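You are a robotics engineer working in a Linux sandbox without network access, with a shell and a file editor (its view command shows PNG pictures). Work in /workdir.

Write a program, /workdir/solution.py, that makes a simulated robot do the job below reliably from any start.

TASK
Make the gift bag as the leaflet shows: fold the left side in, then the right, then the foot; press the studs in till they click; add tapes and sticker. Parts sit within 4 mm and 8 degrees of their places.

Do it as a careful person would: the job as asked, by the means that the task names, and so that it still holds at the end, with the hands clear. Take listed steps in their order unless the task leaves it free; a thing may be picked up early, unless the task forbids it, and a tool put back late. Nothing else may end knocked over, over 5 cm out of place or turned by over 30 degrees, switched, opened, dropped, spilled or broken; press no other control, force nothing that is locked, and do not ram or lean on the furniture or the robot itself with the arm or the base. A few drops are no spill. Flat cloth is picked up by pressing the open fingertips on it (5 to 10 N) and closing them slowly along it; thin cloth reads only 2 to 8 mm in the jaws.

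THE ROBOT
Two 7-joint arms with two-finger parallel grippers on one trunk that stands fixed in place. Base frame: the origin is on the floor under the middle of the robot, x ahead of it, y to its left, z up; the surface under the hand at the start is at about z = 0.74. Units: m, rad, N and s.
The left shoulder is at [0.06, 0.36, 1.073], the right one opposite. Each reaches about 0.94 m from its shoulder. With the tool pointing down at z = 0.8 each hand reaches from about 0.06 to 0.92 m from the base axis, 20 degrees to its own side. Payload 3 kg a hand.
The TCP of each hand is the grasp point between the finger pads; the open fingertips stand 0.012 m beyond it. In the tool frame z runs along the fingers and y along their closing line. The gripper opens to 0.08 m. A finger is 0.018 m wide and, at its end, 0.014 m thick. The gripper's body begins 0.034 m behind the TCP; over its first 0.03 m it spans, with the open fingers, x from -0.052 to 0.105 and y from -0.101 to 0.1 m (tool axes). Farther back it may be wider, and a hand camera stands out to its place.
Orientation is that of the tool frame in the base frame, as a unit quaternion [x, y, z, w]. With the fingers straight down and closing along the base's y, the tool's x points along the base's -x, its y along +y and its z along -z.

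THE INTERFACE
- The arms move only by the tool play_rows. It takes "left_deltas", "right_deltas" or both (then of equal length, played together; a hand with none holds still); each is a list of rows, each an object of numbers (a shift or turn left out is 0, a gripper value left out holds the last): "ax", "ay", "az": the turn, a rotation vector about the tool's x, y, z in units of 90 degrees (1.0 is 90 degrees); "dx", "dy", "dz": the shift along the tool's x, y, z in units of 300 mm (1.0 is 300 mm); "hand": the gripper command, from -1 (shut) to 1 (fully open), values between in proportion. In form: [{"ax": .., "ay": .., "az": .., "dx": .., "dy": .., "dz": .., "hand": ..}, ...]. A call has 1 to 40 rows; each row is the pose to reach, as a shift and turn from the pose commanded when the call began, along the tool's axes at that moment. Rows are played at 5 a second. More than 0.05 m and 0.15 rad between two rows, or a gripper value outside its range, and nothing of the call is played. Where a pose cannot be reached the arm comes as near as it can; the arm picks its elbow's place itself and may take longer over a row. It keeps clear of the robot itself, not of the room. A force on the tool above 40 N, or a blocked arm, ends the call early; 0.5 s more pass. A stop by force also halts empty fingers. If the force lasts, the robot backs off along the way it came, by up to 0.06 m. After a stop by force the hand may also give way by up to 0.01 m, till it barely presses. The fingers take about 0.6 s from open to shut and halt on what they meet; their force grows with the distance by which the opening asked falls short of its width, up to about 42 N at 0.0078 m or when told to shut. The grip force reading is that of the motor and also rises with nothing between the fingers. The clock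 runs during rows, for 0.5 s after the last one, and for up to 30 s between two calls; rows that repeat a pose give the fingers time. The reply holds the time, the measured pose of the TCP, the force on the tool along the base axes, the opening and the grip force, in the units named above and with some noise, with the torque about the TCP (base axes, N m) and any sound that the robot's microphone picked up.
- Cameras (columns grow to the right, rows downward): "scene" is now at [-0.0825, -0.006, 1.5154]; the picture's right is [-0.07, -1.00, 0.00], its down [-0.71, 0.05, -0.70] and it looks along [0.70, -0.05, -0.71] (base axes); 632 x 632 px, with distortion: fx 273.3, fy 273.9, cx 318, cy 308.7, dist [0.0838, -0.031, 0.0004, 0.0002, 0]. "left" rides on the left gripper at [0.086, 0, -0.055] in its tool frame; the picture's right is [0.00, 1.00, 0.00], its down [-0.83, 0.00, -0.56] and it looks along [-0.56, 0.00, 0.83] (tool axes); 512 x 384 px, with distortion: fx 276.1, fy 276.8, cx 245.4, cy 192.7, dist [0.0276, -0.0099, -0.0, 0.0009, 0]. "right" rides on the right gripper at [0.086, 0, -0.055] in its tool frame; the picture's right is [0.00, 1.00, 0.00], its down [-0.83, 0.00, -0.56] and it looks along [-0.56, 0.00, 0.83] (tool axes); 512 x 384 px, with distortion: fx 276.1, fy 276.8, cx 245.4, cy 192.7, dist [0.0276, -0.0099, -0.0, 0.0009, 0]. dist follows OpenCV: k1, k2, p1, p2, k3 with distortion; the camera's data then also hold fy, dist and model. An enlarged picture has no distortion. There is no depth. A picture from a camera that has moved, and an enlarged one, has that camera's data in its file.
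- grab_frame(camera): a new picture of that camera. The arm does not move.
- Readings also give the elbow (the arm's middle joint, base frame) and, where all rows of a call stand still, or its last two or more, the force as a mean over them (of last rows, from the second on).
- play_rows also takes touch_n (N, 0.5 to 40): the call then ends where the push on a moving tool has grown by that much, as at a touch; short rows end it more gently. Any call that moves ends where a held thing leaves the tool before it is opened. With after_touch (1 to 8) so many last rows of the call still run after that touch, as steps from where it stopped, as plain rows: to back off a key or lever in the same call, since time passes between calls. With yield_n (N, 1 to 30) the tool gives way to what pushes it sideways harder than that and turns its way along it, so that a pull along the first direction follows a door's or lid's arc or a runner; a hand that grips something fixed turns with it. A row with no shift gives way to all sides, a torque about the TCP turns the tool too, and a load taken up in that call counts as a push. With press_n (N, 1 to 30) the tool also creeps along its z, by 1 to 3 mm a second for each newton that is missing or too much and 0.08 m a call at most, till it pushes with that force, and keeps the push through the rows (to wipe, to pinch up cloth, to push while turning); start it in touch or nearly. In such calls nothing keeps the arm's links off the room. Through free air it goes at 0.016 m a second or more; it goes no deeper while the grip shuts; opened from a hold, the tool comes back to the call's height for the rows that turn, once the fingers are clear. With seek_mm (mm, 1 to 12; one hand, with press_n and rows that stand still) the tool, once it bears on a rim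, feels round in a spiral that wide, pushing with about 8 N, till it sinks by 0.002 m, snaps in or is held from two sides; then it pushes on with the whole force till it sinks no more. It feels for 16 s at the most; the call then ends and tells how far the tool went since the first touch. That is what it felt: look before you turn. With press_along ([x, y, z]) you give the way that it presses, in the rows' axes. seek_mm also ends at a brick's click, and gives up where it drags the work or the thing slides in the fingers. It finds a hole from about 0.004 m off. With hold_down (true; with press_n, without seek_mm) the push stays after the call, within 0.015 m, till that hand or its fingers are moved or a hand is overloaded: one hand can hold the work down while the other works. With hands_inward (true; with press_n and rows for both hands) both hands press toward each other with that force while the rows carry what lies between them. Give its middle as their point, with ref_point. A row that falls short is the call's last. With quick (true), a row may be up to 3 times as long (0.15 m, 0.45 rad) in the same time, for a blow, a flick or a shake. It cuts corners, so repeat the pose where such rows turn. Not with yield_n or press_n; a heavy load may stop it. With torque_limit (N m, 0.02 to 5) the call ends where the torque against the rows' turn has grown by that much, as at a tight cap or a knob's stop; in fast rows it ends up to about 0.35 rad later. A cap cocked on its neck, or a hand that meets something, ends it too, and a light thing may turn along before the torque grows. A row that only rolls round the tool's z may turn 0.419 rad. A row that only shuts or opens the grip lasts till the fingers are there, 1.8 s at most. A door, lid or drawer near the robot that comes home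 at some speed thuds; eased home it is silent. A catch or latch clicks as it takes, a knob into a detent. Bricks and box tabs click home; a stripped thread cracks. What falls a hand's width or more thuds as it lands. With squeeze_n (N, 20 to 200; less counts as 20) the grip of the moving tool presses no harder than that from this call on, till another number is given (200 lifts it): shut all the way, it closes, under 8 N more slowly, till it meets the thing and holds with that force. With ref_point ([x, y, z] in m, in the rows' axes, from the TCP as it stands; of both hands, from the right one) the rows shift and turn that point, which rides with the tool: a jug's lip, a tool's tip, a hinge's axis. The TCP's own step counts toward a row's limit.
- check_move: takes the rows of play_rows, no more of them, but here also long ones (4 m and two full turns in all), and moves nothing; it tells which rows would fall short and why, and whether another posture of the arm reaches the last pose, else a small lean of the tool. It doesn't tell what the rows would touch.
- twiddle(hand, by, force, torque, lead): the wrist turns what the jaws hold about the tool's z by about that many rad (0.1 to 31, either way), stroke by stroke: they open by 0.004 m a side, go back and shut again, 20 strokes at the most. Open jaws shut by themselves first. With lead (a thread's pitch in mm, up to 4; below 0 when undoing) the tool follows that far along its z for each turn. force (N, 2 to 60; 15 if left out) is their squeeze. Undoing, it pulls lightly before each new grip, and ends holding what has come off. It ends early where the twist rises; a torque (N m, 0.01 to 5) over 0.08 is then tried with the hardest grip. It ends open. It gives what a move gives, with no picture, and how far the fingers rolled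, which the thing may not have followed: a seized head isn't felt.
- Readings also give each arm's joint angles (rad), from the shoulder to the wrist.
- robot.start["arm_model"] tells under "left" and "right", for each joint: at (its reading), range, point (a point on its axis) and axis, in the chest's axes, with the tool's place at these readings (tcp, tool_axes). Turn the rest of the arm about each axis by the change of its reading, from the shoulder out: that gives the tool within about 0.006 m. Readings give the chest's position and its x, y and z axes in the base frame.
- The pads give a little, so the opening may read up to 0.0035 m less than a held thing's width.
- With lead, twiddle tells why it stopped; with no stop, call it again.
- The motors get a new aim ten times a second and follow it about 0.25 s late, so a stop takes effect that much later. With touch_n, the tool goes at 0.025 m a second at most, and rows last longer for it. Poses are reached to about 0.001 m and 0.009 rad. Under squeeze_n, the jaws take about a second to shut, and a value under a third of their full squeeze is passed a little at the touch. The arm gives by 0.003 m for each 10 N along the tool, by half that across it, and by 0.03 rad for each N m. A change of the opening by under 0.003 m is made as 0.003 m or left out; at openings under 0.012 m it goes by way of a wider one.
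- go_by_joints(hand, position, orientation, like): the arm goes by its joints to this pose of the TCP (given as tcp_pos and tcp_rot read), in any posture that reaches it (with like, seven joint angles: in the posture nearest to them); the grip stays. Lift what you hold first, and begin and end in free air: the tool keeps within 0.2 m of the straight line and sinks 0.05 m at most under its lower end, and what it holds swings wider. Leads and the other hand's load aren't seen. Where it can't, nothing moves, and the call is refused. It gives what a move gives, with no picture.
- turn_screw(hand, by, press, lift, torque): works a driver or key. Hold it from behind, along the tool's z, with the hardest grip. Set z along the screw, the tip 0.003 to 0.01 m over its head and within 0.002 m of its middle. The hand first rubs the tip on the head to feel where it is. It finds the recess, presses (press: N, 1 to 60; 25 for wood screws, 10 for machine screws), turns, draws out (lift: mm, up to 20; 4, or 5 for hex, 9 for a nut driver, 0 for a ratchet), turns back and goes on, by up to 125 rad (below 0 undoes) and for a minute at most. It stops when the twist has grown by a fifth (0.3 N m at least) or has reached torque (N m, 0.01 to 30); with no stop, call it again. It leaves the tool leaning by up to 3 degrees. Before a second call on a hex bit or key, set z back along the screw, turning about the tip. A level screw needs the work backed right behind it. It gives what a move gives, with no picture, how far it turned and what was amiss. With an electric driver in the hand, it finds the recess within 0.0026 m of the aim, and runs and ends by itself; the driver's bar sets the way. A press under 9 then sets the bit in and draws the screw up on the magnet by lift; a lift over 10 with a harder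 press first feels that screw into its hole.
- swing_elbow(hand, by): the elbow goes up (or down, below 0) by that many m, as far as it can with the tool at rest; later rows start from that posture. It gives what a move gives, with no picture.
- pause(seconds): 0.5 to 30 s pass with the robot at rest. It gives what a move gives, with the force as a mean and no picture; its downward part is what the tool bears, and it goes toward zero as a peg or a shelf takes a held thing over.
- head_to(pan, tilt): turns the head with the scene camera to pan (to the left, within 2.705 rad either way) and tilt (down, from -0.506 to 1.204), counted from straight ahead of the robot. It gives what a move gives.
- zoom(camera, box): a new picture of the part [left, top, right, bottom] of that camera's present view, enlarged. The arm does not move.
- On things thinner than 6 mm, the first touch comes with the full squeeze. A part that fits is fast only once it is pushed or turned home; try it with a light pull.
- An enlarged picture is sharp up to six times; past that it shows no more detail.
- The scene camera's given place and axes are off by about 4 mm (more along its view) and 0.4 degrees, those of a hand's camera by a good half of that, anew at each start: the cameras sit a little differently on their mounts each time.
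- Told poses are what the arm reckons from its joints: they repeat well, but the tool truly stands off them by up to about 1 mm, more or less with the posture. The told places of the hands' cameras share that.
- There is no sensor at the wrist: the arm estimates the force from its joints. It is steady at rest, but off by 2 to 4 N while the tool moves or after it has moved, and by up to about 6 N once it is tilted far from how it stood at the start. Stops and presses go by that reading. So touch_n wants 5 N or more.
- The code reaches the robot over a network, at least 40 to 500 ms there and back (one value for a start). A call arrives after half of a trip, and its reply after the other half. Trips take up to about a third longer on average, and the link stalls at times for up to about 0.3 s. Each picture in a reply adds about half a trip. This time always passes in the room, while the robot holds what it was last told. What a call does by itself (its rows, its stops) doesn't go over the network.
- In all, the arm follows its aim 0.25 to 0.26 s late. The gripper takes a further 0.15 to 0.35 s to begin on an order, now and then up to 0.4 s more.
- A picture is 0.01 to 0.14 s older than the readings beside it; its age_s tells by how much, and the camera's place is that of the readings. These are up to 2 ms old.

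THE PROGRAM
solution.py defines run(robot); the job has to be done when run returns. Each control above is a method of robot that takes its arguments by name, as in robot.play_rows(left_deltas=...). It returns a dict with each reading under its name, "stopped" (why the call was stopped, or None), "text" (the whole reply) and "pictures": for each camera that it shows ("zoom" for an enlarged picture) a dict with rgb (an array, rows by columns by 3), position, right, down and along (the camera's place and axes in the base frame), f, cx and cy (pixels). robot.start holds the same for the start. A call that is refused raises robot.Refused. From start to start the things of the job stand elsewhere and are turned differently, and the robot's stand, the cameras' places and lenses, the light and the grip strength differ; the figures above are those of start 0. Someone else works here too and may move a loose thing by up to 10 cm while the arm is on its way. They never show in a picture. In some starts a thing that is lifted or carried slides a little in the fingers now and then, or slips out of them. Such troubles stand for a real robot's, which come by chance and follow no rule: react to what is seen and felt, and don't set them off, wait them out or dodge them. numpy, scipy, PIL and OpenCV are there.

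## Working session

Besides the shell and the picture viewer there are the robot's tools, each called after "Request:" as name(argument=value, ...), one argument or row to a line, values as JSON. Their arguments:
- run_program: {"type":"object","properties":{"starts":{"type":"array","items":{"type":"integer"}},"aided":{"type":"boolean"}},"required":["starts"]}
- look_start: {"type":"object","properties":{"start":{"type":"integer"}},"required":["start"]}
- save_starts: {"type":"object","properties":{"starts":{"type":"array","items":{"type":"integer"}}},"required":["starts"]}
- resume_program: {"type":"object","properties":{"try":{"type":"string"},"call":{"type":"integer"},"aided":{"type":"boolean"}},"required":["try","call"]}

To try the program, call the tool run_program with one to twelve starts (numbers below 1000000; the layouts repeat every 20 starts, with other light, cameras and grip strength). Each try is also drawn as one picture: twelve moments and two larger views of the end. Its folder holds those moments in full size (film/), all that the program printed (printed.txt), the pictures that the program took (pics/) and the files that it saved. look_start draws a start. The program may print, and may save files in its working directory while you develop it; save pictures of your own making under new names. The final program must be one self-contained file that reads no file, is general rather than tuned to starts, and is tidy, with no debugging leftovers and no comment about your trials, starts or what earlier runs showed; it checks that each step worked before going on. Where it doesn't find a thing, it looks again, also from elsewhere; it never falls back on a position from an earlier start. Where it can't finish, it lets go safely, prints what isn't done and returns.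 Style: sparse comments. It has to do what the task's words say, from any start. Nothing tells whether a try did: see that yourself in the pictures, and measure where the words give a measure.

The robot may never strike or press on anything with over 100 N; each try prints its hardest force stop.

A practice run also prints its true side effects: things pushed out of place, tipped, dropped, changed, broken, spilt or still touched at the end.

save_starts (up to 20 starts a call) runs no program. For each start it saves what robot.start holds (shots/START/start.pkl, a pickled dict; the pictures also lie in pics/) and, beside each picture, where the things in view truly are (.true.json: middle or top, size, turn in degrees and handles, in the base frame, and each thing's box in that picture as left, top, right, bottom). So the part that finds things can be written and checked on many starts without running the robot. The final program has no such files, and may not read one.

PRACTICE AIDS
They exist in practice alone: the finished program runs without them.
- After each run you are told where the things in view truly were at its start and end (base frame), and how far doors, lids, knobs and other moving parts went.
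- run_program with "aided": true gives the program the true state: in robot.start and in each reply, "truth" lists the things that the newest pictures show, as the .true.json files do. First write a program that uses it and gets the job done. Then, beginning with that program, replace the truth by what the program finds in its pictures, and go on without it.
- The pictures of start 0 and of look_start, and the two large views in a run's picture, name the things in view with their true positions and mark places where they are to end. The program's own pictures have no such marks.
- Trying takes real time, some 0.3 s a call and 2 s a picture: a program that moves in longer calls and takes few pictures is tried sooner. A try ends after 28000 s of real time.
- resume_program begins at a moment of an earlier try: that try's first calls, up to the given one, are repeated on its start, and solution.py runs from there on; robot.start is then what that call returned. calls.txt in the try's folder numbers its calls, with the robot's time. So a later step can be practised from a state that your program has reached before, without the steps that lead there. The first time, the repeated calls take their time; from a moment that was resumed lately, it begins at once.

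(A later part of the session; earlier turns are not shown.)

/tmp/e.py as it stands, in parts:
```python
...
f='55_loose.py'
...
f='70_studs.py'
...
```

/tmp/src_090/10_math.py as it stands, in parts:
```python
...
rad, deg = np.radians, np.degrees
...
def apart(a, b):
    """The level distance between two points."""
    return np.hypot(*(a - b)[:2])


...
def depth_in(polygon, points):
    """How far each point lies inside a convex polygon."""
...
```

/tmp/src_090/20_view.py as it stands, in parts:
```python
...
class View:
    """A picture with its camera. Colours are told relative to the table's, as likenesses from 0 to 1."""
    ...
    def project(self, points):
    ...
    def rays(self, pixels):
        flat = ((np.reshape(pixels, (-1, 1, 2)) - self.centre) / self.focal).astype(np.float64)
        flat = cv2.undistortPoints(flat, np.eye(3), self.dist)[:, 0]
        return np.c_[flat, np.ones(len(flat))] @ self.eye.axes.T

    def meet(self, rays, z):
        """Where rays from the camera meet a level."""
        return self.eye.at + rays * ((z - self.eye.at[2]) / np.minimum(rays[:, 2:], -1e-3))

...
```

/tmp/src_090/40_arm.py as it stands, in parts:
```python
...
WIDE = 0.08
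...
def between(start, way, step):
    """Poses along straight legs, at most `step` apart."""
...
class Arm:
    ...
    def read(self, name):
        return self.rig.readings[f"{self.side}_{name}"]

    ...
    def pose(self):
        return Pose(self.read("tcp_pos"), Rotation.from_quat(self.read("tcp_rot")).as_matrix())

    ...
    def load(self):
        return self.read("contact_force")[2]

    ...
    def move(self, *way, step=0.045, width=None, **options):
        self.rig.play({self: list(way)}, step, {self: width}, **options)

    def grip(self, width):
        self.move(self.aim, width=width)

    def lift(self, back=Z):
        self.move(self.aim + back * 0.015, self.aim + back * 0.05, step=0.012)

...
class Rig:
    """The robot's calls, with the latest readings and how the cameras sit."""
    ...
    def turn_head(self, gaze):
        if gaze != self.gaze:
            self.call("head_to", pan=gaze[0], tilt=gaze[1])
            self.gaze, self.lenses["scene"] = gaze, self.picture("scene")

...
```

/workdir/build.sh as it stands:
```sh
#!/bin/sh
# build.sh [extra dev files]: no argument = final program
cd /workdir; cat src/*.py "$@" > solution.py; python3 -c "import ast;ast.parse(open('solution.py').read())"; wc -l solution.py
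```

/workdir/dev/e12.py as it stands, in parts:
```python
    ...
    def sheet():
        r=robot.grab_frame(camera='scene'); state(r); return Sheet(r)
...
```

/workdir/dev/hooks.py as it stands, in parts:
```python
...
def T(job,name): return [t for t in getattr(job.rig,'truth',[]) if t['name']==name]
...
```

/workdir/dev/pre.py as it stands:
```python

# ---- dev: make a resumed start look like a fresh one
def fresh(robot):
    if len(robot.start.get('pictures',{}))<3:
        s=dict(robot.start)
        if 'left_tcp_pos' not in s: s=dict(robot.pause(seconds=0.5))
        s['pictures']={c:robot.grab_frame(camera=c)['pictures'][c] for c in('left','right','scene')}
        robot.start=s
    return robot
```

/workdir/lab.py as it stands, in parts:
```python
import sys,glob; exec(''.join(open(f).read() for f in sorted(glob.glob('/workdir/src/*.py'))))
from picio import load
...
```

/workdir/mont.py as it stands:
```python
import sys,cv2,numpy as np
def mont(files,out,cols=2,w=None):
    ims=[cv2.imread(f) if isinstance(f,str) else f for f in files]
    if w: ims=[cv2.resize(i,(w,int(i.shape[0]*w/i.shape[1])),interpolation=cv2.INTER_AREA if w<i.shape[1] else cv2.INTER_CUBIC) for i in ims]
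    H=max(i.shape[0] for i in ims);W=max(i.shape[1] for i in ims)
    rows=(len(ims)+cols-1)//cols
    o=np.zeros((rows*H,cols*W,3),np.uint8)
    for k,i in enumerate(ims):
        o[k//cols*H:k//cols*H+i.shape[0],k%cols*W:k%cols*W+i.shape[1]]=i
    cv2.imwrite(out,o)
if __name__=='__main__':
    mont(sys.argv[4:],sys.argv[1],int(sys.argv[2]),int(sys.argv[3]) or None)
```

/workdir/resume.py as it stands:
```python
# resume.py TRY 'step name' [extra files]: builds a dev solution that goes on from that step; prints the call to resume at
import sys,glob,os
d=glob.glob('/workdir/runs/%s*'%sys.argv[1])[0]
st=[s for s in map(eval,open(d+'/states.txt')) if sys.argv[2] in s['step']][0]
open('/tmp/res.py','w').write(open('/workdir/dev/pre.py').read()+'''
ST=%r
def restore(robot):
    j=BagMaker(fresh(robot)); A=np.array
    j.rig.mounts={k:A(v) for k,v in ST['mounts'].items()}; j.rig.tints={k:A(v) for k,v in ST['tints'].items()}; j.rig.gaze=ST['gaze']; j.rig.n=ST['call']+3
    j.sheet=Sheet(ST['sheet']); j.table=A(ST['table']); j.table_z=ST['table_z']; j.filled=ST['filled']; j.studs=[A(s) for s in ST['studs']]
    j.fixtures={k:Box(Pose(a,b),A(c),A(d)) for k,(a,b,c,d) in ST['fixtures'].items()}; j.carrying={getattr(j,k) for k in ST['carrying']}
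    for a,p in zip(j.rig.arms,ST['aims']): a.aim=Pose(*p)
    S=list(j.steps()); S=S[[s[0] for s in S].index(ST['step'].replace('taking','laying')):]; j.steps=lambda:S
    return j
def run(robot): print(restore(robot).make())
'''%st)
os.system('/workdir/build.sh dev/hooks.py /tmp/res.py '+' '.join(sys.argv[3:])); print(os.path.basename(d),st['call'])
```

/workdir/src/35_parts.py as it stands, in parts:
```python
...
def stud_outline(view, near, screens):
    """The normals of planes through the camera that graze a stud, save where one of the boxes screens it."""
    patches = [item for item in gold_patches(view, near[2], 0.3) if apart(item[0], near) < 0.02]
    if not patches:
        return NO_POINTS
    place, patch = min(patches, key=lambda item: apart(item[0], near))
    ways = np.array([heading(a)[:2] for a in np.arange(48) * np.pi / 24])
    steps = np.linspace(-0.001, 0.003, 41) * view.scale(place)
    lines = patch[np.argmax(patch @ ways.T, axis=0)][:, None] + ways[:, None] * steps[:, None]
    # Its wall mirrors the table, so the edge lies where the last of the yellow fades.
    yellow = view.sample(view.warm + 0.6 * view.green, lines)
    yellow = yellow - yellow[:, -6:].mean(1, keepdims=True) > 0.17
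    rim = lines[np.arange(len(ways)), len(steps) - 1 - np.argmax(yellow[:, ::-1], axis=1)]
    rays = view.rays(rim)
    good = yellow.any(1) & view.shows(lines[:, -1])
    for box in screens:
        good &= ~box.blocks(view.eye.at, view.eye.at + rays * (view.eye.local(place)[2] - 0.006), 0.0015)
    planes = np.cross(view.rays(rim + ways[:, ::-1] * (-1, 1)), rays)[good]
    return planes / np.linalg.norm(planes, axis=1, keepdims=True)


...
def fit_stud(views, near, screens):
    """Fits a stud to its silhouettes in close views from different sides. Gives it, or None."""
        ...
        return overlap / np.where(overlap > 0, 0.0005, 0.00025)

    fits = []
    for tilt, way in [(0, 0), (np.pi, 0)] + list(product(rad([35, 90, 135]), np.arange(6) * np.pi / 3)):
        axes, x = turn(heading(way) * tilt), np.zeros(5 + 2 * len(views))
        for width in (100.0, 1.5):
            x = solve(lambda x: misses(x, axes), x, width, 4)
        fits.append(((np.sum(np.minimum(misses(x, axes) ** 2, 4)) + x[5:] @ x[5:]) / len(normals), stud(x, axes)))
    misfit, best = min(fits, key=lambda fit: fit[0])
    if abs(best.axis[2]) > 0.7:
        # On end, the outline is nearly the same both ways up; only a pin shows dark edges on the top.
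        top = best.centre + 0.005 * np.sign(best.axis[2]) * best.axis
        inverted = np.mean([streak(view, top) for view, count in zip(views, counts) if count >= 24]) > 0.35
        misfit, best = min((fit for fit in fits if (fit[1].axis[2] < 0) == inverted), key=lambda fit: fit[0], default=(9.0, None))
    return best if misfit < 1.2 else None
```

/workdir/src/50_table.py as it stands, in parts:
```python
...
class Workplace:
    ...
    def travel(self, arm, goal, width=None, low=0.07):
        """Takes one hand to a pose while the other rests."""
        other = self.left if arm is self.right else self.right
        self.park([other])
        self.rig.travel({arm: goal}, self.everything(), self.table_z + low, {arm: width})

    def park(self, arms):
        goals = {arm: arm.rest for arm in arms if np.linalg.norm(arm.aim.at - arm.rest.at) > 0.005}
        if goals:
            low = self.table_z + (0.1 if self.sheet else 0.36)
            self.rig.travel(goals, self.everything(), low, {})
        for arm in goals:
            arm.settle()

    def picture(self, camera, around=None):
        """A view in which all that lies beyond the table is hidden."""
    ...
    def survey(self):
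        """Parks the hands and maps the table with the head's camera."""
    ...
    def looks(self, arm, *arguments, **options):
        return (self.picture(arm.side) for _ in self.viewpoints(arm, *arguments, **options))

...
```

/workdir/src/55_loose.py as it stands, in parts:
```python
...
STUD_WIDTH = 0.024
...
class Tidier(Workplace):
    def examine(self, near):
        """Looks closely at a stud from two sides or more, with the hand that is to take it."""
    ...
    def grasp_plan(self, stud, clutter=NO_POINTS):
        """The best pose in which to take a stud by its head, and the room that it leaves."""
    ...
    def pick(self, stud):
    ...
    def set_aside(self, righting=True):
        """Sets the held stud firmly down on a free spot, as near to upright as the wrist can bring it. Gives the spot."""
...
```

View /tmp/m.png

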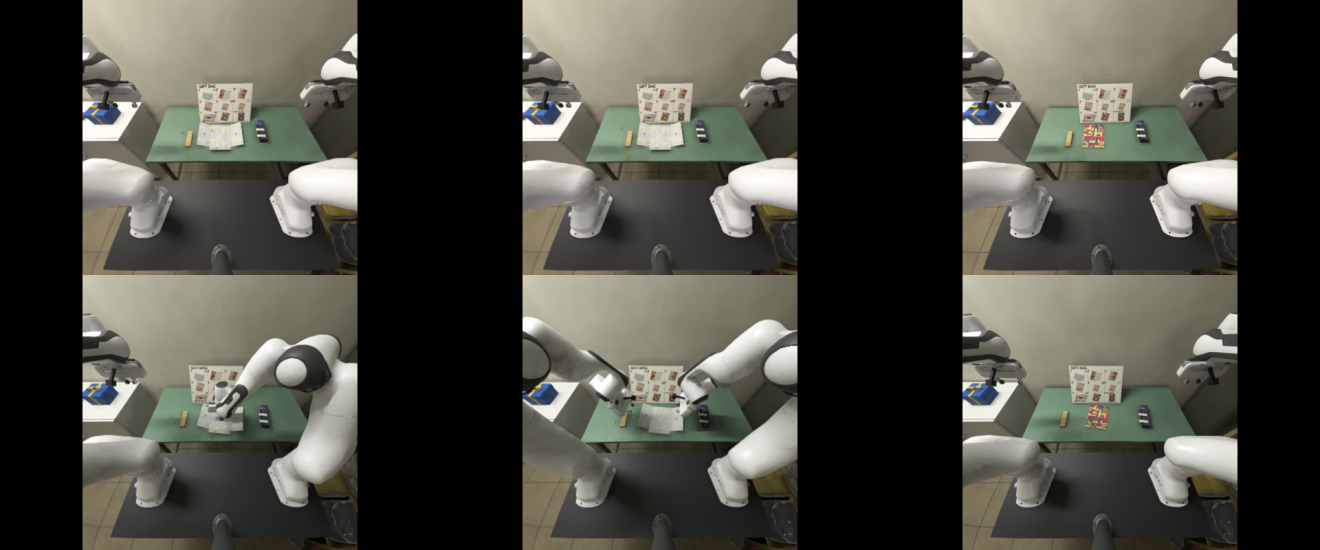

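```bash
cd /workdir && cat > dev/seek.py <<'EOF'
def run(robot):
    j=restore(robot); j.survey(); seen={}
    def note(tag):
        for t in T(j,'gold press stud'): seen.setdefault((tuple(t['centre']),t['tilt']),[]).append(tag)
    h=j.fixtures['stud holder'].pose.at
    for k,(t,y) in enumerate(((h,-1.4),(h,1.4),(h+Y*0.1,0),(h+X*0.25,0),(h+X*0.3-Y*0.1,1.4))):
        for v in j.looks(j.left,t,0.32,(y,),width=WIDE): note('h%d'%k)
    j.park(j.rig.arms)
    for g in ((0.8,1.1),(0,1.2),(-0.8,1.1),(0.4,0.6)):
        j.rig.turn_head(g); j.rig.picture('scene'); note(str(g))
    print(seen)
EOF
python3 resume.py 096_start78 'folding the right' dev/seek.py
```

```text
1749 solution.py
096_start78 75
```

Request:
resume_program(
  try="096_start78",
  call=75,
  aided=true,
)

```text
start 78: the program ran to its end; ended at 143 s after 29 calls; force stops 0; side effects: none; picture: runs/097_start78/film.png
truly, at the start (base frame, m): printed sheet middle [0.508, 0.006, 0.74], turned -90.0 degrees; white tape strip middle [0.466, -0.296, 0.785], turned -93.0 degrees; white tape strip middle [0.526, -0.299, 0.785], turned -93.0 degrees; purple sticker middle [0.591, -0.3, 0.786], turned -93.0 degrees; gold press stud middle [0.319, 0.224, 0.747], turned -115.0 degrees; gold press stud middle [0.528, 0.303, 0.747], turned 76.0 degrees; gold press stud middle [0.547, 0.071, 0.748], turned -109.0 degrees; printed sheet left flap middle [0.509, 0.129, 0.756], turned to 19.7 degrees (shut 180.0, open 0.0); tape strip holder middle [0.53, -0.319, 0.762], turned -93.0 degrees; stud holder middle [0.468, 0.24, 0.748], turned -90.0 degrees; printed sheet right flap middle [0.509, -0.118, 0.756], turned to 19.7 degrees (shut 180.0, open 0.0); leaflet middle [0.736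, -0.034, 0.873], turned -88.0 degrees; printed sheet foot flap middle [0.38, 0.006, 0.751], turned to 32.0 degrees (shut 180.0, open 0.0)
truly, at the end (base frame, m): printed sheet middle [0.511, -0.075, 0.74], turned -91.0 degrees; white tape strip middle [0.466, -0.296, 0.785], turned -93.0 degrees; white tape strip middle [0.526, -0.299, 0.785], turned -93.0 degrees; purple sticker middle [0.591, -0.3, 0.786], turned -93.0 degrees; gold press stud middle [0.319, 0.224, 0.747], turned -115.0 degrees; gold press stud middle [0.58, 0.32, 0.747], turned -56.0 degrees; tape strip holder middle [0.53, -0.319, 0.762], turned -93.0 degrees; stud holder middle [0.468, 0.24, 0.748], turned -90.0 degrees
truly, parts that move: printed sheet left flap turns from 180 (shut) to 0 (open) degrees: 19.7 at the start, 18.7 to 180.3 on the way, 173.7 at the end; printed sheet right flap turns from 180 (shut) to 0 (open) degrees: 19.7 at the start, 19.5 to 19.7 on the way, 19.5 at the end; printed sheet foot flap turns from 180 (shut) to 0 (open) degrees: 32 at the start, 32 to 32 on the way, 32 at the end
{((0.319, 0.224, 0.747), 0): ['h0', 'h1', 'h2', 'h3', 'h4', '(0.8, 1.1)', '(0, 1.2)', '(-0.8, 1.1)', '(0.4, 0.6)'], ((0.58, 0.32, 0.747), 0): ['h0', 'h1', 'h2', 'h3', 'h4', '(0.8, 1.1)', '(0, 1.2)', '(-0.8, 1.1)', '(0.4, 0.6)']}
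```

```bash
cd /workdir && cat > dev/seek.py <<'EOF'
def run(robot):
    j=restore(robot); j.survey(); _c=Rig.call; last=[None]
    def c(self,name,**k):
        r=_c(self,name,**k)
        if name=='play_rows':
            t=self.robot.grab_frame(camera='scene')
            s=[(tuple(t['centre']),t['tilt']) for t in t['truth'] if 'press stud' in t['name']]
            print(self.n,np.round(r['left_tcp_pos'],3).tolist(),s if s!=last[0] else ''); last[0]=s
        return r
    Rig.call=c
    j.pick(j.examine(min(j.studs,key=lambda p:apart(p,j.sheet.centre)))); j.set_aside(); j.survey()
EOF
python3 resume.py 096_start78 'folding the left' dev/seek.py
```

```text
1749 solution.py
096_start78 19
```

Request:
resume_program(
  try="096_start78",
  call=19,
  aided=true,
)

```text
start 78: the program ran to its end; ended at 63 s after 37 calls; force stops 0; side effects: none; picture: runs/098_start78/film.png
truly, at the start (base frame, m): printed sheet middle [0.508, 0.006, 0.74], turned -90.0 degrees; white tape strip middle [0.466, -0.296, 0.785], turned -93.0 degrees; white tape strip middle [0.526, -0.299, 0.785], turned -93.0 degrees; purple sticker middle [0.591, -0.3, 0.786], turned -93.0 degrees; gold press stud middle [0.319, 0.224, 0.747], turned -115.0 degrees; gold press stud middle [0.528, 0.303, 0.747], turned 76.0 degrees; gold press stud middle [0.547, 0.071, 0.748], turned -109.0 degrees; printed sheet left flap middle [0.509, 0.129, 0.756], turned to 19.7 degrees (shut 180.0, open 0.0); tape strip holder middle [0.53, -0.319, 0.762], turned -93.0 degrees; stud holder middle [0.468, 0.24, 0.748], turned -90.0 degrees; printed sheet right flap middle [0.509, -0.118, 0.756], turned to 19.7 degrees (shut 180.0, open 0.0); leaflet middle [0.736,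 -0.034, 0.873], turned -88.0 degrees; printed sheet foot flap middle [0.38, 0.006, 0.751], turned to 32.0 degrees (shut 180.0, open 0.0)
truly, at the end (base frame, m): printed sheet middle [0.508, 0.006, 0.74], turned -90.0 degrees; white tape strip middle [0.466, -0.296, 0.785], turned -93.0 degrees; white tape strip middle [0.526, -0.299, 0.785], turned -93.0 degrees; purple sticker middle [0.591, -0.3, 0.786], turned -93.0 degrees; gold press stud middle [0.319, 0.224, 0.747], turned -115.0 degrees; gold press stud middle [0.58, 0.32, 0.747], turned -56.0 degrees; tape strip holder middle [0.53, -0.319, 0.762], turned -93.0 degrees; stud holder middle [0.468, 0.24, 0.748], turned -90.0 degrees
truly, parts that move: printed sheet left flap turns from 180 (shut) to 0 (open) degrees: 19.7 at the start, 19.7 to 19.7 on the way, 19.7 at the end; printed sheet right flap turns from 180 (shut) to 0 (open) degrees: 19.7 at the start, 19.7 to 19.7 on the way, 19.7 at the end; printed sheet foot flap turns from 180 (shut) to 0 (open) degrees: 32 at the start, 32 to 32 on the way, 32 at the end
26 [0.526, 0.07, 0.85] [((0.319, 0.224, 0.747), 0), ((0.528, 0.303, 0.747), 0), ((0.547, 0.071, 0.748), 0)]
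28 [0.542, 0.09, 0.851] 
30 [0.548, 0.071, 0.812] 
32 [0.548, 0.071, 0.773] [((0.319, 0.224, 0.747), 0), ((0.547, 0.071, 0.748), 0)]
33 [0.548, 0.071, 0.759] 
34 [0.548, 0.071, 0.757] [((0.319, 0.224, 0.747), 0), ((0.547, 0.071, 0.748), 1)]
35 [0.548, 0.071, 0.808] [((0.319, 0.224, 0.747), 0), ((0.547, 0.071, 0.799), 1)]
36 [0.58, 0.321, 0.79] [((0.319, 0.224, 0.747), 0), ((0.579, 0.32, 0.781), 1)]
37 [0.58, 0.32, 0.762] [((0.319, 0.224, 0.747), 0), ((0.579, 0.32, 0.753), 1)]
38 [0.58, 0.32, 0.756] [((0.319, 0.224, 0.747), 0), ((0.58, 0.32, 0.747), 1)]
39 [0.58, 0.32, 0.755] [((0.319, 0.224, 0.747), 0), ((0.58, 0.32, 0.747), 0)]
40 [0.58, 0.32, 0.805] 
41 [0.42, 0.48, 1.1]
```

```bash
cd /workdir && cat > dev/seek.py <<'EOF'
def run(robot):
    j=restore(robot); j.survey(); _c=Rig.call; last=[None]
    st=j.examine(min(j.studs,key=lambda p:apart(p,j.sheet.centre)))
    pose,_=j.grasp_plan(st); arm=j.left
    def see(tag):
        t=j.rig.robot.grab_frame(camera='scene')
        s=[(tuple(t['centre']),t['tilt']) for t in t['truth'] if 'press stud' in t['name']]
        print(tag,t.get('clock'),np.round(arm.pose.at,3).tolist(),s if s!=last[0] else '',[l for l in t['text'].splitlines() if 'heard' in l]); last[0]=s
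    for h in (0.055,0.045,0.035,0.025,0.015):
        j.travel(arm,pose+Z*h,STUD_WIDTH,0.06); see(h)
        arm.move(arm.aim+Z*0.2); see('up')
EOF
python3 resume.py 096_start78 'folding the left' dev/seek.py; ls runs/097_start78/pics | tr '\n' ' '; python3 mont.py /tmp/m.png 3 440 $(ls runs/097_start78/pics/*_left.png | tail -5) $(ls runs/098_start78/pics/*_scene.png | sed -n 5p)
```

```text
1749 solution.py
096_start78 19
093_zoom.json 093_zoom.png 094_left.json 094_left.png 095_right.json 095_right.png 096_scene.json 096_scene.png 097_zoom.json 097_zoom.png 098_zoom.json 098_zoom.png 100_left.json 100_left.png 103_left.json 103_left.png 105_left.json 105_left.png 107_left.json 107_left.png 110_left.json 110_left.png 114_scene.json 114_scene.png 115_scene.json 115_scene.png 117_scene.json 117_scene.png 118_scene.json 118_scene.png 120_scene.json 120_scene.png 121_scene.json 121_scene.png 123_scene.json 123_scene.png 124_scene.json 124_scene.png 
```

Request:
resume_program(
  try="096_start78",
  call=19,
  aided=true,
)

```text
start 78: the program ran to its end; ended at 58 s after 30 calls; force stops 0; side effects: none; picture: runs/099_start78/film.png
truly, at the start (base frame, m): printed sheet middle [0.508, 0.006, 0.74], turned -90.0 degrees; white tape strip middle [0.466, -0.296, 0.785], turned -93.0 degrees; white tape strip middle [0.526, -0.299, 0.785], turned -93.0 degrees; purple sticker middle [0.591, -0.3, 0.786], turned -93.0 degrees; gold press stud middle [0.319, 0.224, 0.747], turned -115.0 degrees; gold press stud middle [0.528, 0.303, 0.747], turned 76.0 degrees; gold press stud middle [0.547, 0.071, 0.748], turned -109.0 degrees; printed sheet left flap middle [0.509, 0.129, 0.756], turned to 19.7 degrees (shut 180.0, open 0.0);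 tape strip holder middle [0.53, -0.319, 0.762], turned -93.0 degrees; stud holder middle [0.468, 0.24, 0.748], turned -90.0 degrees; printed sheet right flap middle [0.509, -0.118, 0.756], turned to 19.7 degrees (shut 180.0, open 0.0); leaflet middle [0.736, -0.034, 0.873], turned -88.0 degrees; printed sheet foot flap middle [0.38, 0.006, 0.751], turned to 32.0 degrees (shut 180.0, open 0.0)
truly, at the end (base frame, m): printed sheet middle [0.508, 0.006, 0.74], turned -90.0 degrees; white tape strip middle [0.466, -0.296, 0.785], turned -93.0 degrees; white tape strip middle [0.526, -0.299, 0.785], turned -93.0 degrees; purple sticker middle [0.591, -0.3, 0.786], turned -93.0 degrees; gold press stud middle [0.319, 0.224, 0.747], turned -115.0 degrees; gold press stud middle [0.528, 0.303, 0.747], turned 76.0 degrees; gold press stud middle [0.547, 0.071, 0.748], turned -109.0 degrees; printed sheet left flap middle [0.509, 0.129, 0.756], turned to 19.7 degrees (shut 180.0, open 0.0); leaflet middle [0.736, -0.034, 0.873], turned -88.0 degrees; printed sheet foot flap middle [0.38, 0.006, 0.751], turned to 32.0 degrees (shut 180.0, open 0.0); printed sheet right flap middle [0.509, -0.118, 0.756], turned to 19.7 degrees (shut 180.0, open 0.0); stud holder middle [0.468, 0.24, 0.748], turned -90.0 degrees; tape strip holder middle [0.53, -0.319, 0.762], turned -93.0 degrees
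truly, parts that move: printed sheet left flap turns from 180 (shut) to 0 (open) degrees: 19.7 at the start, 19.7 to 19.7 on the way, 19.7 at the end; printed sheet right flap turns from 180 (shut) to 0 (open) degrees: 19.7 at the start, 19.7 to 19.7 on the way, 19.7 at the end; printed sheet foot flap turns from 180 (shut) to 0 (open) degrees: 32 at the start, 32 to 32 on the way, 32 at the end
0.055 None [0.547, 0.071, 0.813] [((0.319, 0.224, 0.747), 0), ((0.528, 0.303, 0.747), 0), ((0.547, 0.071, 0.748), 0)] []
up None [0.548, 0.071, 1.013]  []
0.045 None [0.548, 0.071, 0.803]  []
up None [0.548, 0.072, 1.003]  []
0.035 None [0.548, 0.071, 0.793]  []
up None [0.548, 0.072, 0.993]  []
0.025 None [0.548, 0.071, 0.783]  []
up None [0.548, 0.071, 0.983]  []
0.015 None [0.548, 0.071, 0.773]  []
up None [0.548, 0.072, 0.973]  []
```

View /tmp/m.png

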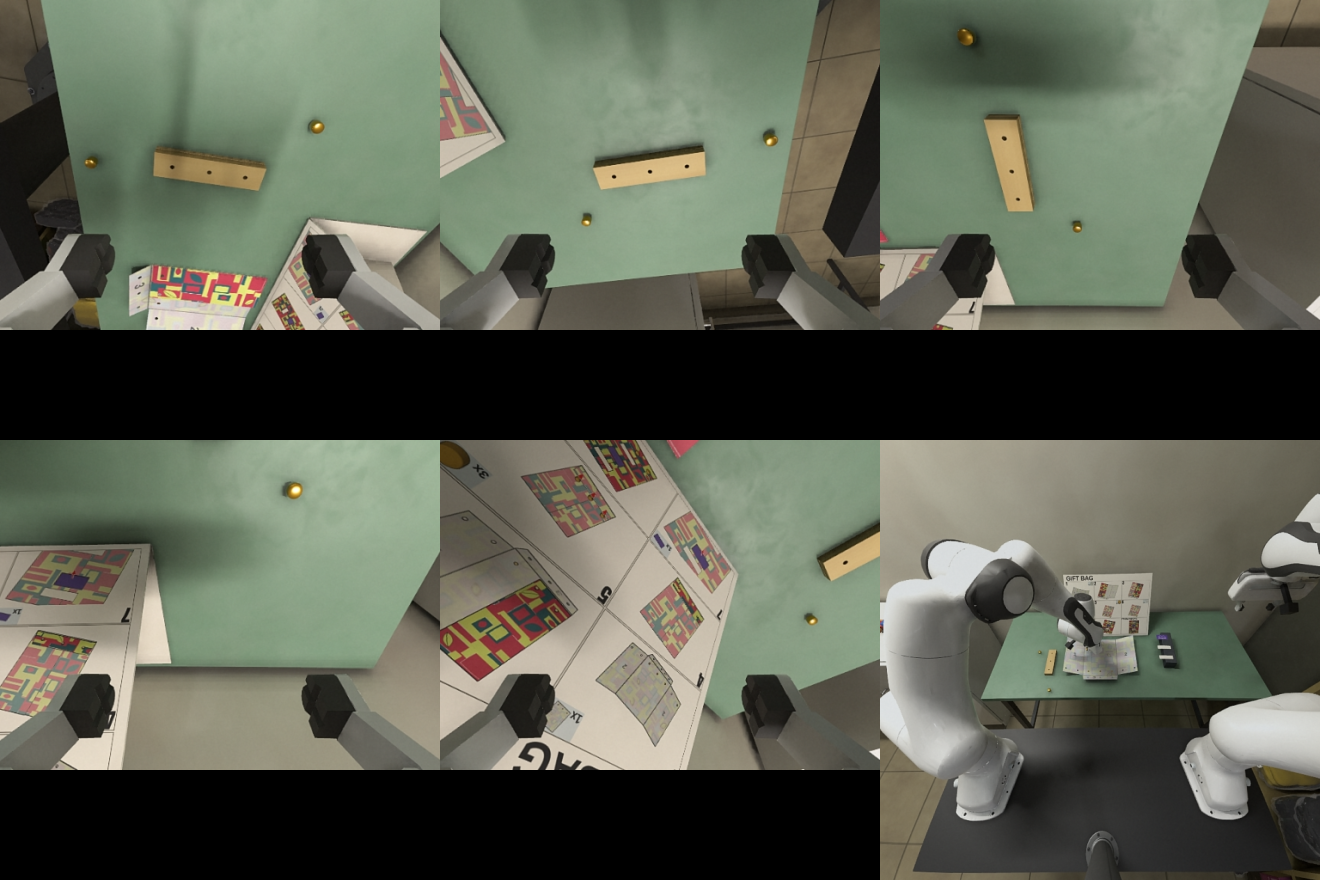

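```bash
cd /workdir && python3 - <<'EOF'
import glob,cv2,numpy as np
fs=sorted(glob.glob('runs/098_start78/pics/*_scene.png')); print([f[-13:-10] for f in fs])
im=[cv2.imread(f)[200:430,110:330] for f in fs[4:8]]
cv2.imwrite('/tmp/m.png',np.hstack([cv2.resize(i,None,fx=1.5,fy=1.5,interpolation=cv2.INTER_CUBIC) for i in im]))
EOF
cat runs/098_start78/calls.txt | sed -n 28,45p | tr '\n' ';'; grep -h -E "examine|survey|recover" runs/096_start81/log.txt runs/096_start82/log.txt | grep -B1 -A1 recover | sed -E 's/ +/ /g; s/S\(.*studs/studs/' | cut -c1-120 | head -20
```

```text
['027', '033', '036', '039', '042', '044', '046', '048', '050', '052', '054', '056', '058', '060']
28 38.3 s zoom;29 41.4 s play_rows;30 41.4 s grab_frame;31 41.5 s zoom;32 43.3 s play_rows;33 43.4 s grab_frame;34 43.5 s grab_frame;35 44.5 s play_rows;36 44.6 s grab_frame;37 45.8 s play_rows;38 45.8 s grab_frame;39 47.0 s play_rows;40 47.1 s grab_frame;41 48.7 s play_rows;42 48.8 s grab_frame;43 52.3 s play_rows;44 52.4 s grab_frame;45 53.6 s play_rows; 195 337 examine at [460.6 261. 749. ] tilt 0 az 0 err [ 0.6 -0. 0. ] true tilt 0
 197 341 >recover 
 201 354 survey studs [[542, 275]] fix 3
--
 325 590 survey studs [] fix 3
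 359 659 >recover 
 5 5 survey studs [[489, 138], [439, -98], [521, -69]] fix 3
--
 65 122 survey studs [[440, 257], [521, 258], [491, 140]] fix 3
 77 145 >recover 
 83 154 survey studs [[441, 257], [491, 139], [521, 258]] fix 3
--
 174 310 examine at [490. 141.5 749.2] tilt 0 az 0 err [-0. -0.5 0.2] true tilt 0
 176 313 >recover 
 180 318 survey studs [[441, 257], [557, 80], [521, 258]] fix 3
 184 327 examine at [557.4 81.8 747.3] tilt 92 az 139 err [-0.1 -0.5 0.3] true tilt 92
 188 333 >recover 
 192 338 survey studs [[557, 81], [440, 257], [521, 258]] fix 3
--
 285 493 survey studs [] fix 3
```

View /tmp/m.png

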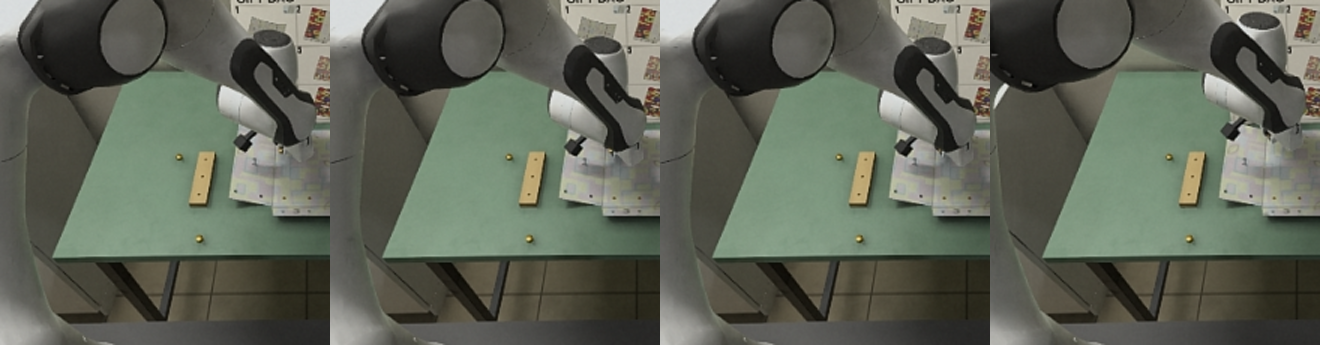

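```bash
cd /workdir && python3 - <<'EOF'
import glob,cv2,numpy as np
fs=sorted(glob.glob('runs/098_start78/pics/*_scene.png'))
im=[cv2.imread(f)[240:390,140:290] for f in fs[8:14]]
cv2.imwrite('/tmp/m.png',np.hstack([cv2.resize(i,None,fx=1.5,fy=1.5,interpolation=cv2.INTER_CUBIC) for i in im]))
EOF
```

```text
(no output)
```

View /tmp/m.png

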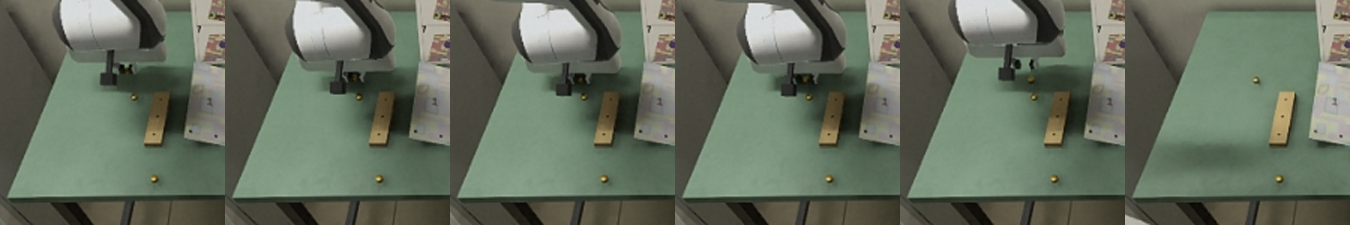

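```bash
cd /workdir && cat > dev/seek.py <<'EOF'
def run(robot):
    j=restore(robot); arm=j.left; arm.aim=arm.pose; ims=[]
    for p in between(arm.aim,[arm.aim+Z*0.035,arm.rest],0.04):
        arm.move(p)
        t=j.rig.robot.grab_frame(camera='scene'); ims.append(t['pictures']['scene']['rgb'][220:420,100:320,::-1])
        print(np.round(arm.pose.at,3).tolist(),[(tuple(t['centre']),t['tilt']) for t in t['truth'] if 'press stud' in t['name'] and abs(t['centre'][0]-.319)>.003 and abs(t['centre'][0]-.58)>.003])
    cv2.imwrite('seq.png',np.vstack([np.hstack(ims[:5]),np.hstack(ims[5:10])]))
EOF
python3 resume.py 096_start78 'folding the left' dev/seek.py; sed -n 34,39p runs/096_start78/calls.txt | tr '\n' ';'
```

```text
1745 solution.py
096_start78 19
34 52.4 s play_rows;35 53.8 s play_rows;36 54.9 s play_rows;37 56.5 s play_rows;38 59.1 s play_rows;39 59.1 s zoom;
```

Request:
resume_program(
  try="096_start78",
  call=37,
  aided=true,
)

```text
start 78: the program ran to its end; ended at 66 s after 23 calls; force stops 0; side effects: none; picture: runs/100_start78/film.png
truly, at the start (base frame, m): printed sheet middle [0.508, 0.006, 0.74], turned -90.0 degrees; white tape strip middle [0.466, -0.296, 0.785], turned -93.0 degrees; white tape strip middle [0.526, -0.299, 0.785], turned -93.0 degrees; purple sticker middle [0.591, -0.3, 0.786], turned -93.0 degrees; gold press stud middle [0.319, 0.224, 0.747], turned -115.0 degrees; gold press stud middle [0.528, 0.303, 0.747], turned 76.0 degrees; gold press stud middle [0.547, 0.071, 0.748], turned -109.0 degrees; printed sheet left flap middle [0.509, 0.129, 0.756], turned to 19.7 degrees (shut 180.0, open 0.0); tape strip holder middle [0.53, -0.319, 0.762], turned -93.0 degrees; stud holder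 middle [0.468, 0.24, 0.748], turned -90.0 degrees; printed sheet right flap middle [0.509, -0.118, 0.756], turned to 19.7 degrees (shut 180.0, open 0.0); leaflet middle [0.736, -0.034, 0.873], turned -88.0 degrees; printed sheet foot flap middle [0.38, 0.006, 0.751], turned to 32.0 degrees (shut 180.0, open 0.0)
truly, at the end (base frame, m): printed sheet middle [0.508, 0.006, 0.74], turned -90.0 degrees; white tape strip middle [0.466, -0.296, 0.785], turned -93.0 degrees; white tape strip middle [0.526, -0.299, 0.785], turned -93.0 degrees; purple sticker middle [0.591, -0.3, 0.786], turned -93.0 degrees; gold press stud middle [0.319, 0.224, 0.747], turned -115.0 degrees; gold press stud middle [0.593, 0.245, 0.727], turned 73.0 degrees; gold press stud middle [0.58, 0.32, 0.747], turned -56.0 degrees; tape strip holder middle [0.53, -0.319, 0.762], turned -93.0 degrees; stud holder middle [0.468, 0.24, 0.748], turned -90.0 degrees
truly, parts that move: printed sheet left flap turns from 180 (shut) to 0 (open) degrees: 19.7 at the start, 19.7 to 19.7 on the way, 19.7 at the end; printed sheet right flap turns from 180 (shut) to 0 (open) degrees: 19.7 at the start, 19.7 to 19.7 on the way, 19.7 at the end; printed sheet foot flap turns from 180 (shut) to 0 (open) degrees: 32 at the start, 32 to 32 on the way, 32 at the end
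[0.58, 0.32, 0.84] []
[0.562, 0.337, 0.869] [((0.583, 0.257, 0.728), 1)]
[0.544, 0.355, 0.898] [((0.585, 0.255, 0.729), 1)]
[0.527, 0.373, 0.927] [((0.586, 0.254, 0.728), 1)]
[0.509, 0.391, 0.956] [((0.587, 0.252, 0.729), 1)]
[0.492, 0.409, 0.985] [((0.588, 0.251, 0.728), 1)]
[0.474, 0.426, 1.014] [((0.59, 0.249, 0.729), 1)]
[0.457, 0.444, 1.042] [((0.591, 0.248, 0.728), 1)]
[0.439, 0.462, 1.071] [((0.592, 0.247, 0.727), 1)]
[0.421, 0.48, 1.101] [((0.593, 0.245, 0.728), 1)]
```

View /workdir/runs/100_start78/seq.png

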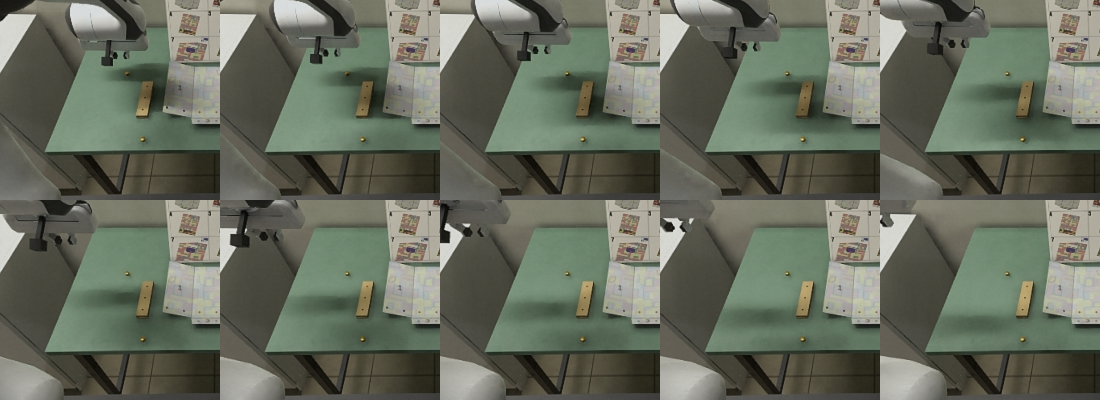

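```bash
cd /workdir && cat > dev/seek.py <<'EOF'
def run(robot):
    j=restore(robot); arm=j.left; arm.aim=arm.pose
    def see(tag):
        o=[]
        for cam in ('left','scene'):
            t=j.rig.robot.grab_frame(camera=cam)
            o+=[(tuple(t['centre']),t['tilt']) for t in t['truth'] if 'press stud' in t['name'] and abs(t['centre'][0]-.387)>.003 and abs(t['centre'][0]-.483)>.003]
        print(tag,np.round(arm.pose.at,3).tolist(),round(arm.load),set(o))
    see('down'); arm.grip(STUD_WIDTH); see('open'); arm.lift(); see('lift')
    for k in range(3): arm.move(arm.aim+Z*0.03); see('up')
EOF
python3 resume.py 096_start70 'folding the left' dev/seek.py; sed -n 50,56p runs/096_start70/calls.txt | tr '\n' ';'
```

```text
1748 solution.py
096_start70 19
50 77.0 s play_rows;51 83.7 s play_rows;52 84.8 s play_rows;53 86.2 s play_rows;54 87.8 s play_rows;55 89.3 s play_rows;56 92.9 s play_rows;
```

Request:
resume_program(
  try="096_start70",
  call=53,
  aided=true,
)

```text
start 70: the program ran to its end; ended at 93 s after 20 calls; force stops 0; side effects: press stud does not stay where it was left; picture: runs/101_start70/film.png
truly, at the start (base frame, m): printed sheet middle [0.393, 0.0, 0.74], turned -97.0 degrees; white tape strip middle [0.37, -0.305, 0.785], turned -98.0 degrees; white tape strip middle [0.43, -0.313, 0.785], turned -98.0 degrees; purple sticker middle [0.494, -0.32, 0.786], turned -98.0 degrees; gold press stud middle [0.483, 0.331, 0.747], turned 76.0 degrees; stud holder middle [0.418, 0.29, 0.748], turned -90.0 degrees; printed sheet left flap middle [0.409, 0.123, 0.756], turned to 19.7 degrees (shut 180.0, open 0.0); leaflet middle [0.681, 0.042, 0.873], turned -91.0 degrees; tape strip holder middle [0.432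, -0.334, 0.762], turned -98.0 degrees; printed sheet foot flap middle [0.266, 0.015, 0.751], turned to 32.0 degrees (shut 180.0, open 0.0); printed sheet right flap middle [0.38, -0.123, 0.756], turned to 19.7 degrees (shut 180.0, open 0.0)
truly, at the end (base frame, m): printed sheet middle [0.431, 0.002, 0.74], turned -97.0 degrees; white tape strip middle [0.37, -0.305, 0.785], turned -98.0 degrees; white tape strip middle [0.43, -0.313, 0.785], turned -98.0 degrees; purple sticker middle [0.494, -0.32, 0.786], turned -98.0 degrees; gold press stud middle [0.483, 0.331, 0.747], turned 76.0 degrees; gold press stud middle [0.387, 0.356, 0.747], turned -164.0 degrees; stud holder middle [0.418, 0.29, 0.748], turned -90.0 degrees; printed sheet left flap middle [0.448, 0.125, 0.756], turned to 19.1 degrees (shut 180.0, open 0.0); tape strip holder middle [0.432, -0.334, 0.762], turned -98.0 degrees; printed sheet foot flap middle [0.304, 0.018, 0.751], turned to 32.0 degrees (shut 180.0, open 0.0); leaflet middle [0.681, 0.042, 0.873], turned -91.0 degrees
truly, parts that move: printed sheet left flap turns from 180 (shut) to 0 (open) degrees: 19.7 at the start, 19.1 to 19.7 on the way, 19.1 at the end; printed sheet foot flap turns from 180 (shut) to 0 (open) degrees: 32 at the start, 32 to 32 on the way, 32 at the end; printed sheet right flap turns from 180 (shut) to 0 (open) degrees: 19.7 at the start, 19.6 to 19.7 on the way, 19.6 at the end
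down [0.44, 0.385, 0.756] 5 {((0.44, 0.378, 0.747), 52)}
open [0.44, 0.385, 0.756] -1 set()
lift [0.44, 0.385, 0.804] -4 set()
up [0.44, 0.384, 0.834] -2 set()
up [0.44, 0.385, 0.864] -3 set()
up [0.44, 0.384, 0.894] -4 set()
```

```bash
cd /workdir && python3 mont.py /tmp/m.png 3 400 $(ls runs/101_start70/pics/*_left.png | tail -6 | head -3)
```

```text
(no output)
```

View /tmp/m.png

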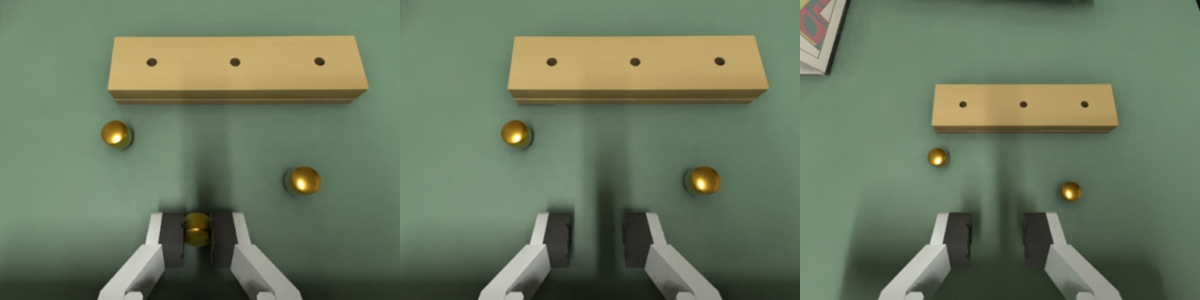

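```bash
cd /workdir && cat > /tmp/ud3.py <<'EOF'
import glob,re,json,pickle,os
src=''.join(open(f).read() for f in sorted(glob.glob('/workdir/src/*.py')))
src=src.replace("    misfit, best = min(fits, key=lambda fit: fit[0])\n","    misfit, best = min(fits, key=lambda fit: fit[0])\n    print(counts,sorted({(round(m,2),round(deg(s.tilt)),round(s.centre[2]*1e3)) for m,s in fits})[:7])\n")
src=src.replace("    planes = np.cross(","    view.rim=rim[good]\n    planes = np.cross(")
exec(src)
from PIL import Image
d='/workdir/runs/096_start70'; st=[eval(l) for l in open(d+'/states.txt')][-1]; out=[]
for pair in ((29,32),(52,54)):
    vs=[View(dict(json.load(open(d+'/pics/%03d_zoom.json'%n)),rgb=np.array(Image.open(d+'/pics/%03d_zoom.png'%n).convert('RGB'))),'left',np.array(st['mounts']['left']),np.array(st['tints']['left'])) for n in pair]
    for hide in (0,1):
      for view in vs:
        if hide:
            rows, columns = np.indices(view.hidden.shape)[:, ::4, ::4]
            ground = view.meet(view.rays(np.dstack([columns, rows]).astype(float)), 0.74)
            beyond = (depth_in(np.array(st['table']), ground) < 0).reshape(rows.shape).astype(np.uint8)
            view.hidden |= cv2.resize(beyond, view.hidden.shape[::-1], interpolation=cv2.INTER_NEAREST) > 0
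      s=fit_stud(vs,np.array([.249,.083,.749]),[])
    for v in vs:
        im=v.rgb[...,::-1].astype(np.uint8).copy(); im[v.hidden]//=2
        for p in v.rim: cv2.circle(im,tuple(p.round().astype(int)),1,(255,0,255),-1)
        c=v.project(np.array([.2485,.0835,.749])).ravel().astype(int); out.append(cv2.resize(im[c[1]-90:c[1]+90,c[0]-90:c[0]+90],(300,300)))
cv2.imwrite('/tmp/m.png',np.hstack(out))
EOF
python3 /tmp/ud3.py; cat runs/*/log.txt 2>/dev/null | grep " examine at" | sed -E 's/.* tilt ([0-9]+) az.*true tilt ([0-9]+).*/\1 \2/' | sort -n | uniq -c | tr '\n' ';'
```

```text
[48, 48] [(np.float64(0.5), 179, 748), (np.float64(0.5), 179, 749), (np.float64(0.5), 180, 749), (np.float64(0.54), 175, 749), (np.float64(0.55), 0, 751), (np.float64(0.59), 5, 751), (np.float64(0.59), 6, 751)]
[34, 31] [(np.float64(0.4), 176, 748), (np.float64(0.41), 69, 750), (np.float64(0.42), 7, 750), (np.float64(0.45), 178, 748), (np.float64(0.54), 109, 750), (np.float64(0.57), 116, 749), (np.float64(0.75), 35, 751)]
[48, 48] [(np.float64(0.44), 178, 748), (np.float64(0.45), 179, 748), (np.float64(0.45), 180, 748), (np.float64(0.49), 1, 750), (np.float64(0.49), 2, 750), (np.float64(0.49), 3, 750), (np.float64(0.52), 174, 748)]
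[35, 32] [(np.float64(0.36), 179, 747), (np.float64(0.37), 71, 749), (np.float64(0.38), 6, 749), (np.float64(0.46), 10, 749), (np.float64(0.47), 173, 748), (np.float64(0.53), 112, 748), (np.float64(0.64), 105, 749)]
    123 0 0;      1 0 180;      5 1 0;     13 2 0;     11 3 0;      9 4 0;      4 5 0;      2 6 0;      2 8 0;      1 17 19;      4 18 19;      4 19 19;      1 33 32;      5 33 33;      1 68 0;      1 71 0;      8 92 92;      1 95 92;      1 97 92;      5 180 180;
```

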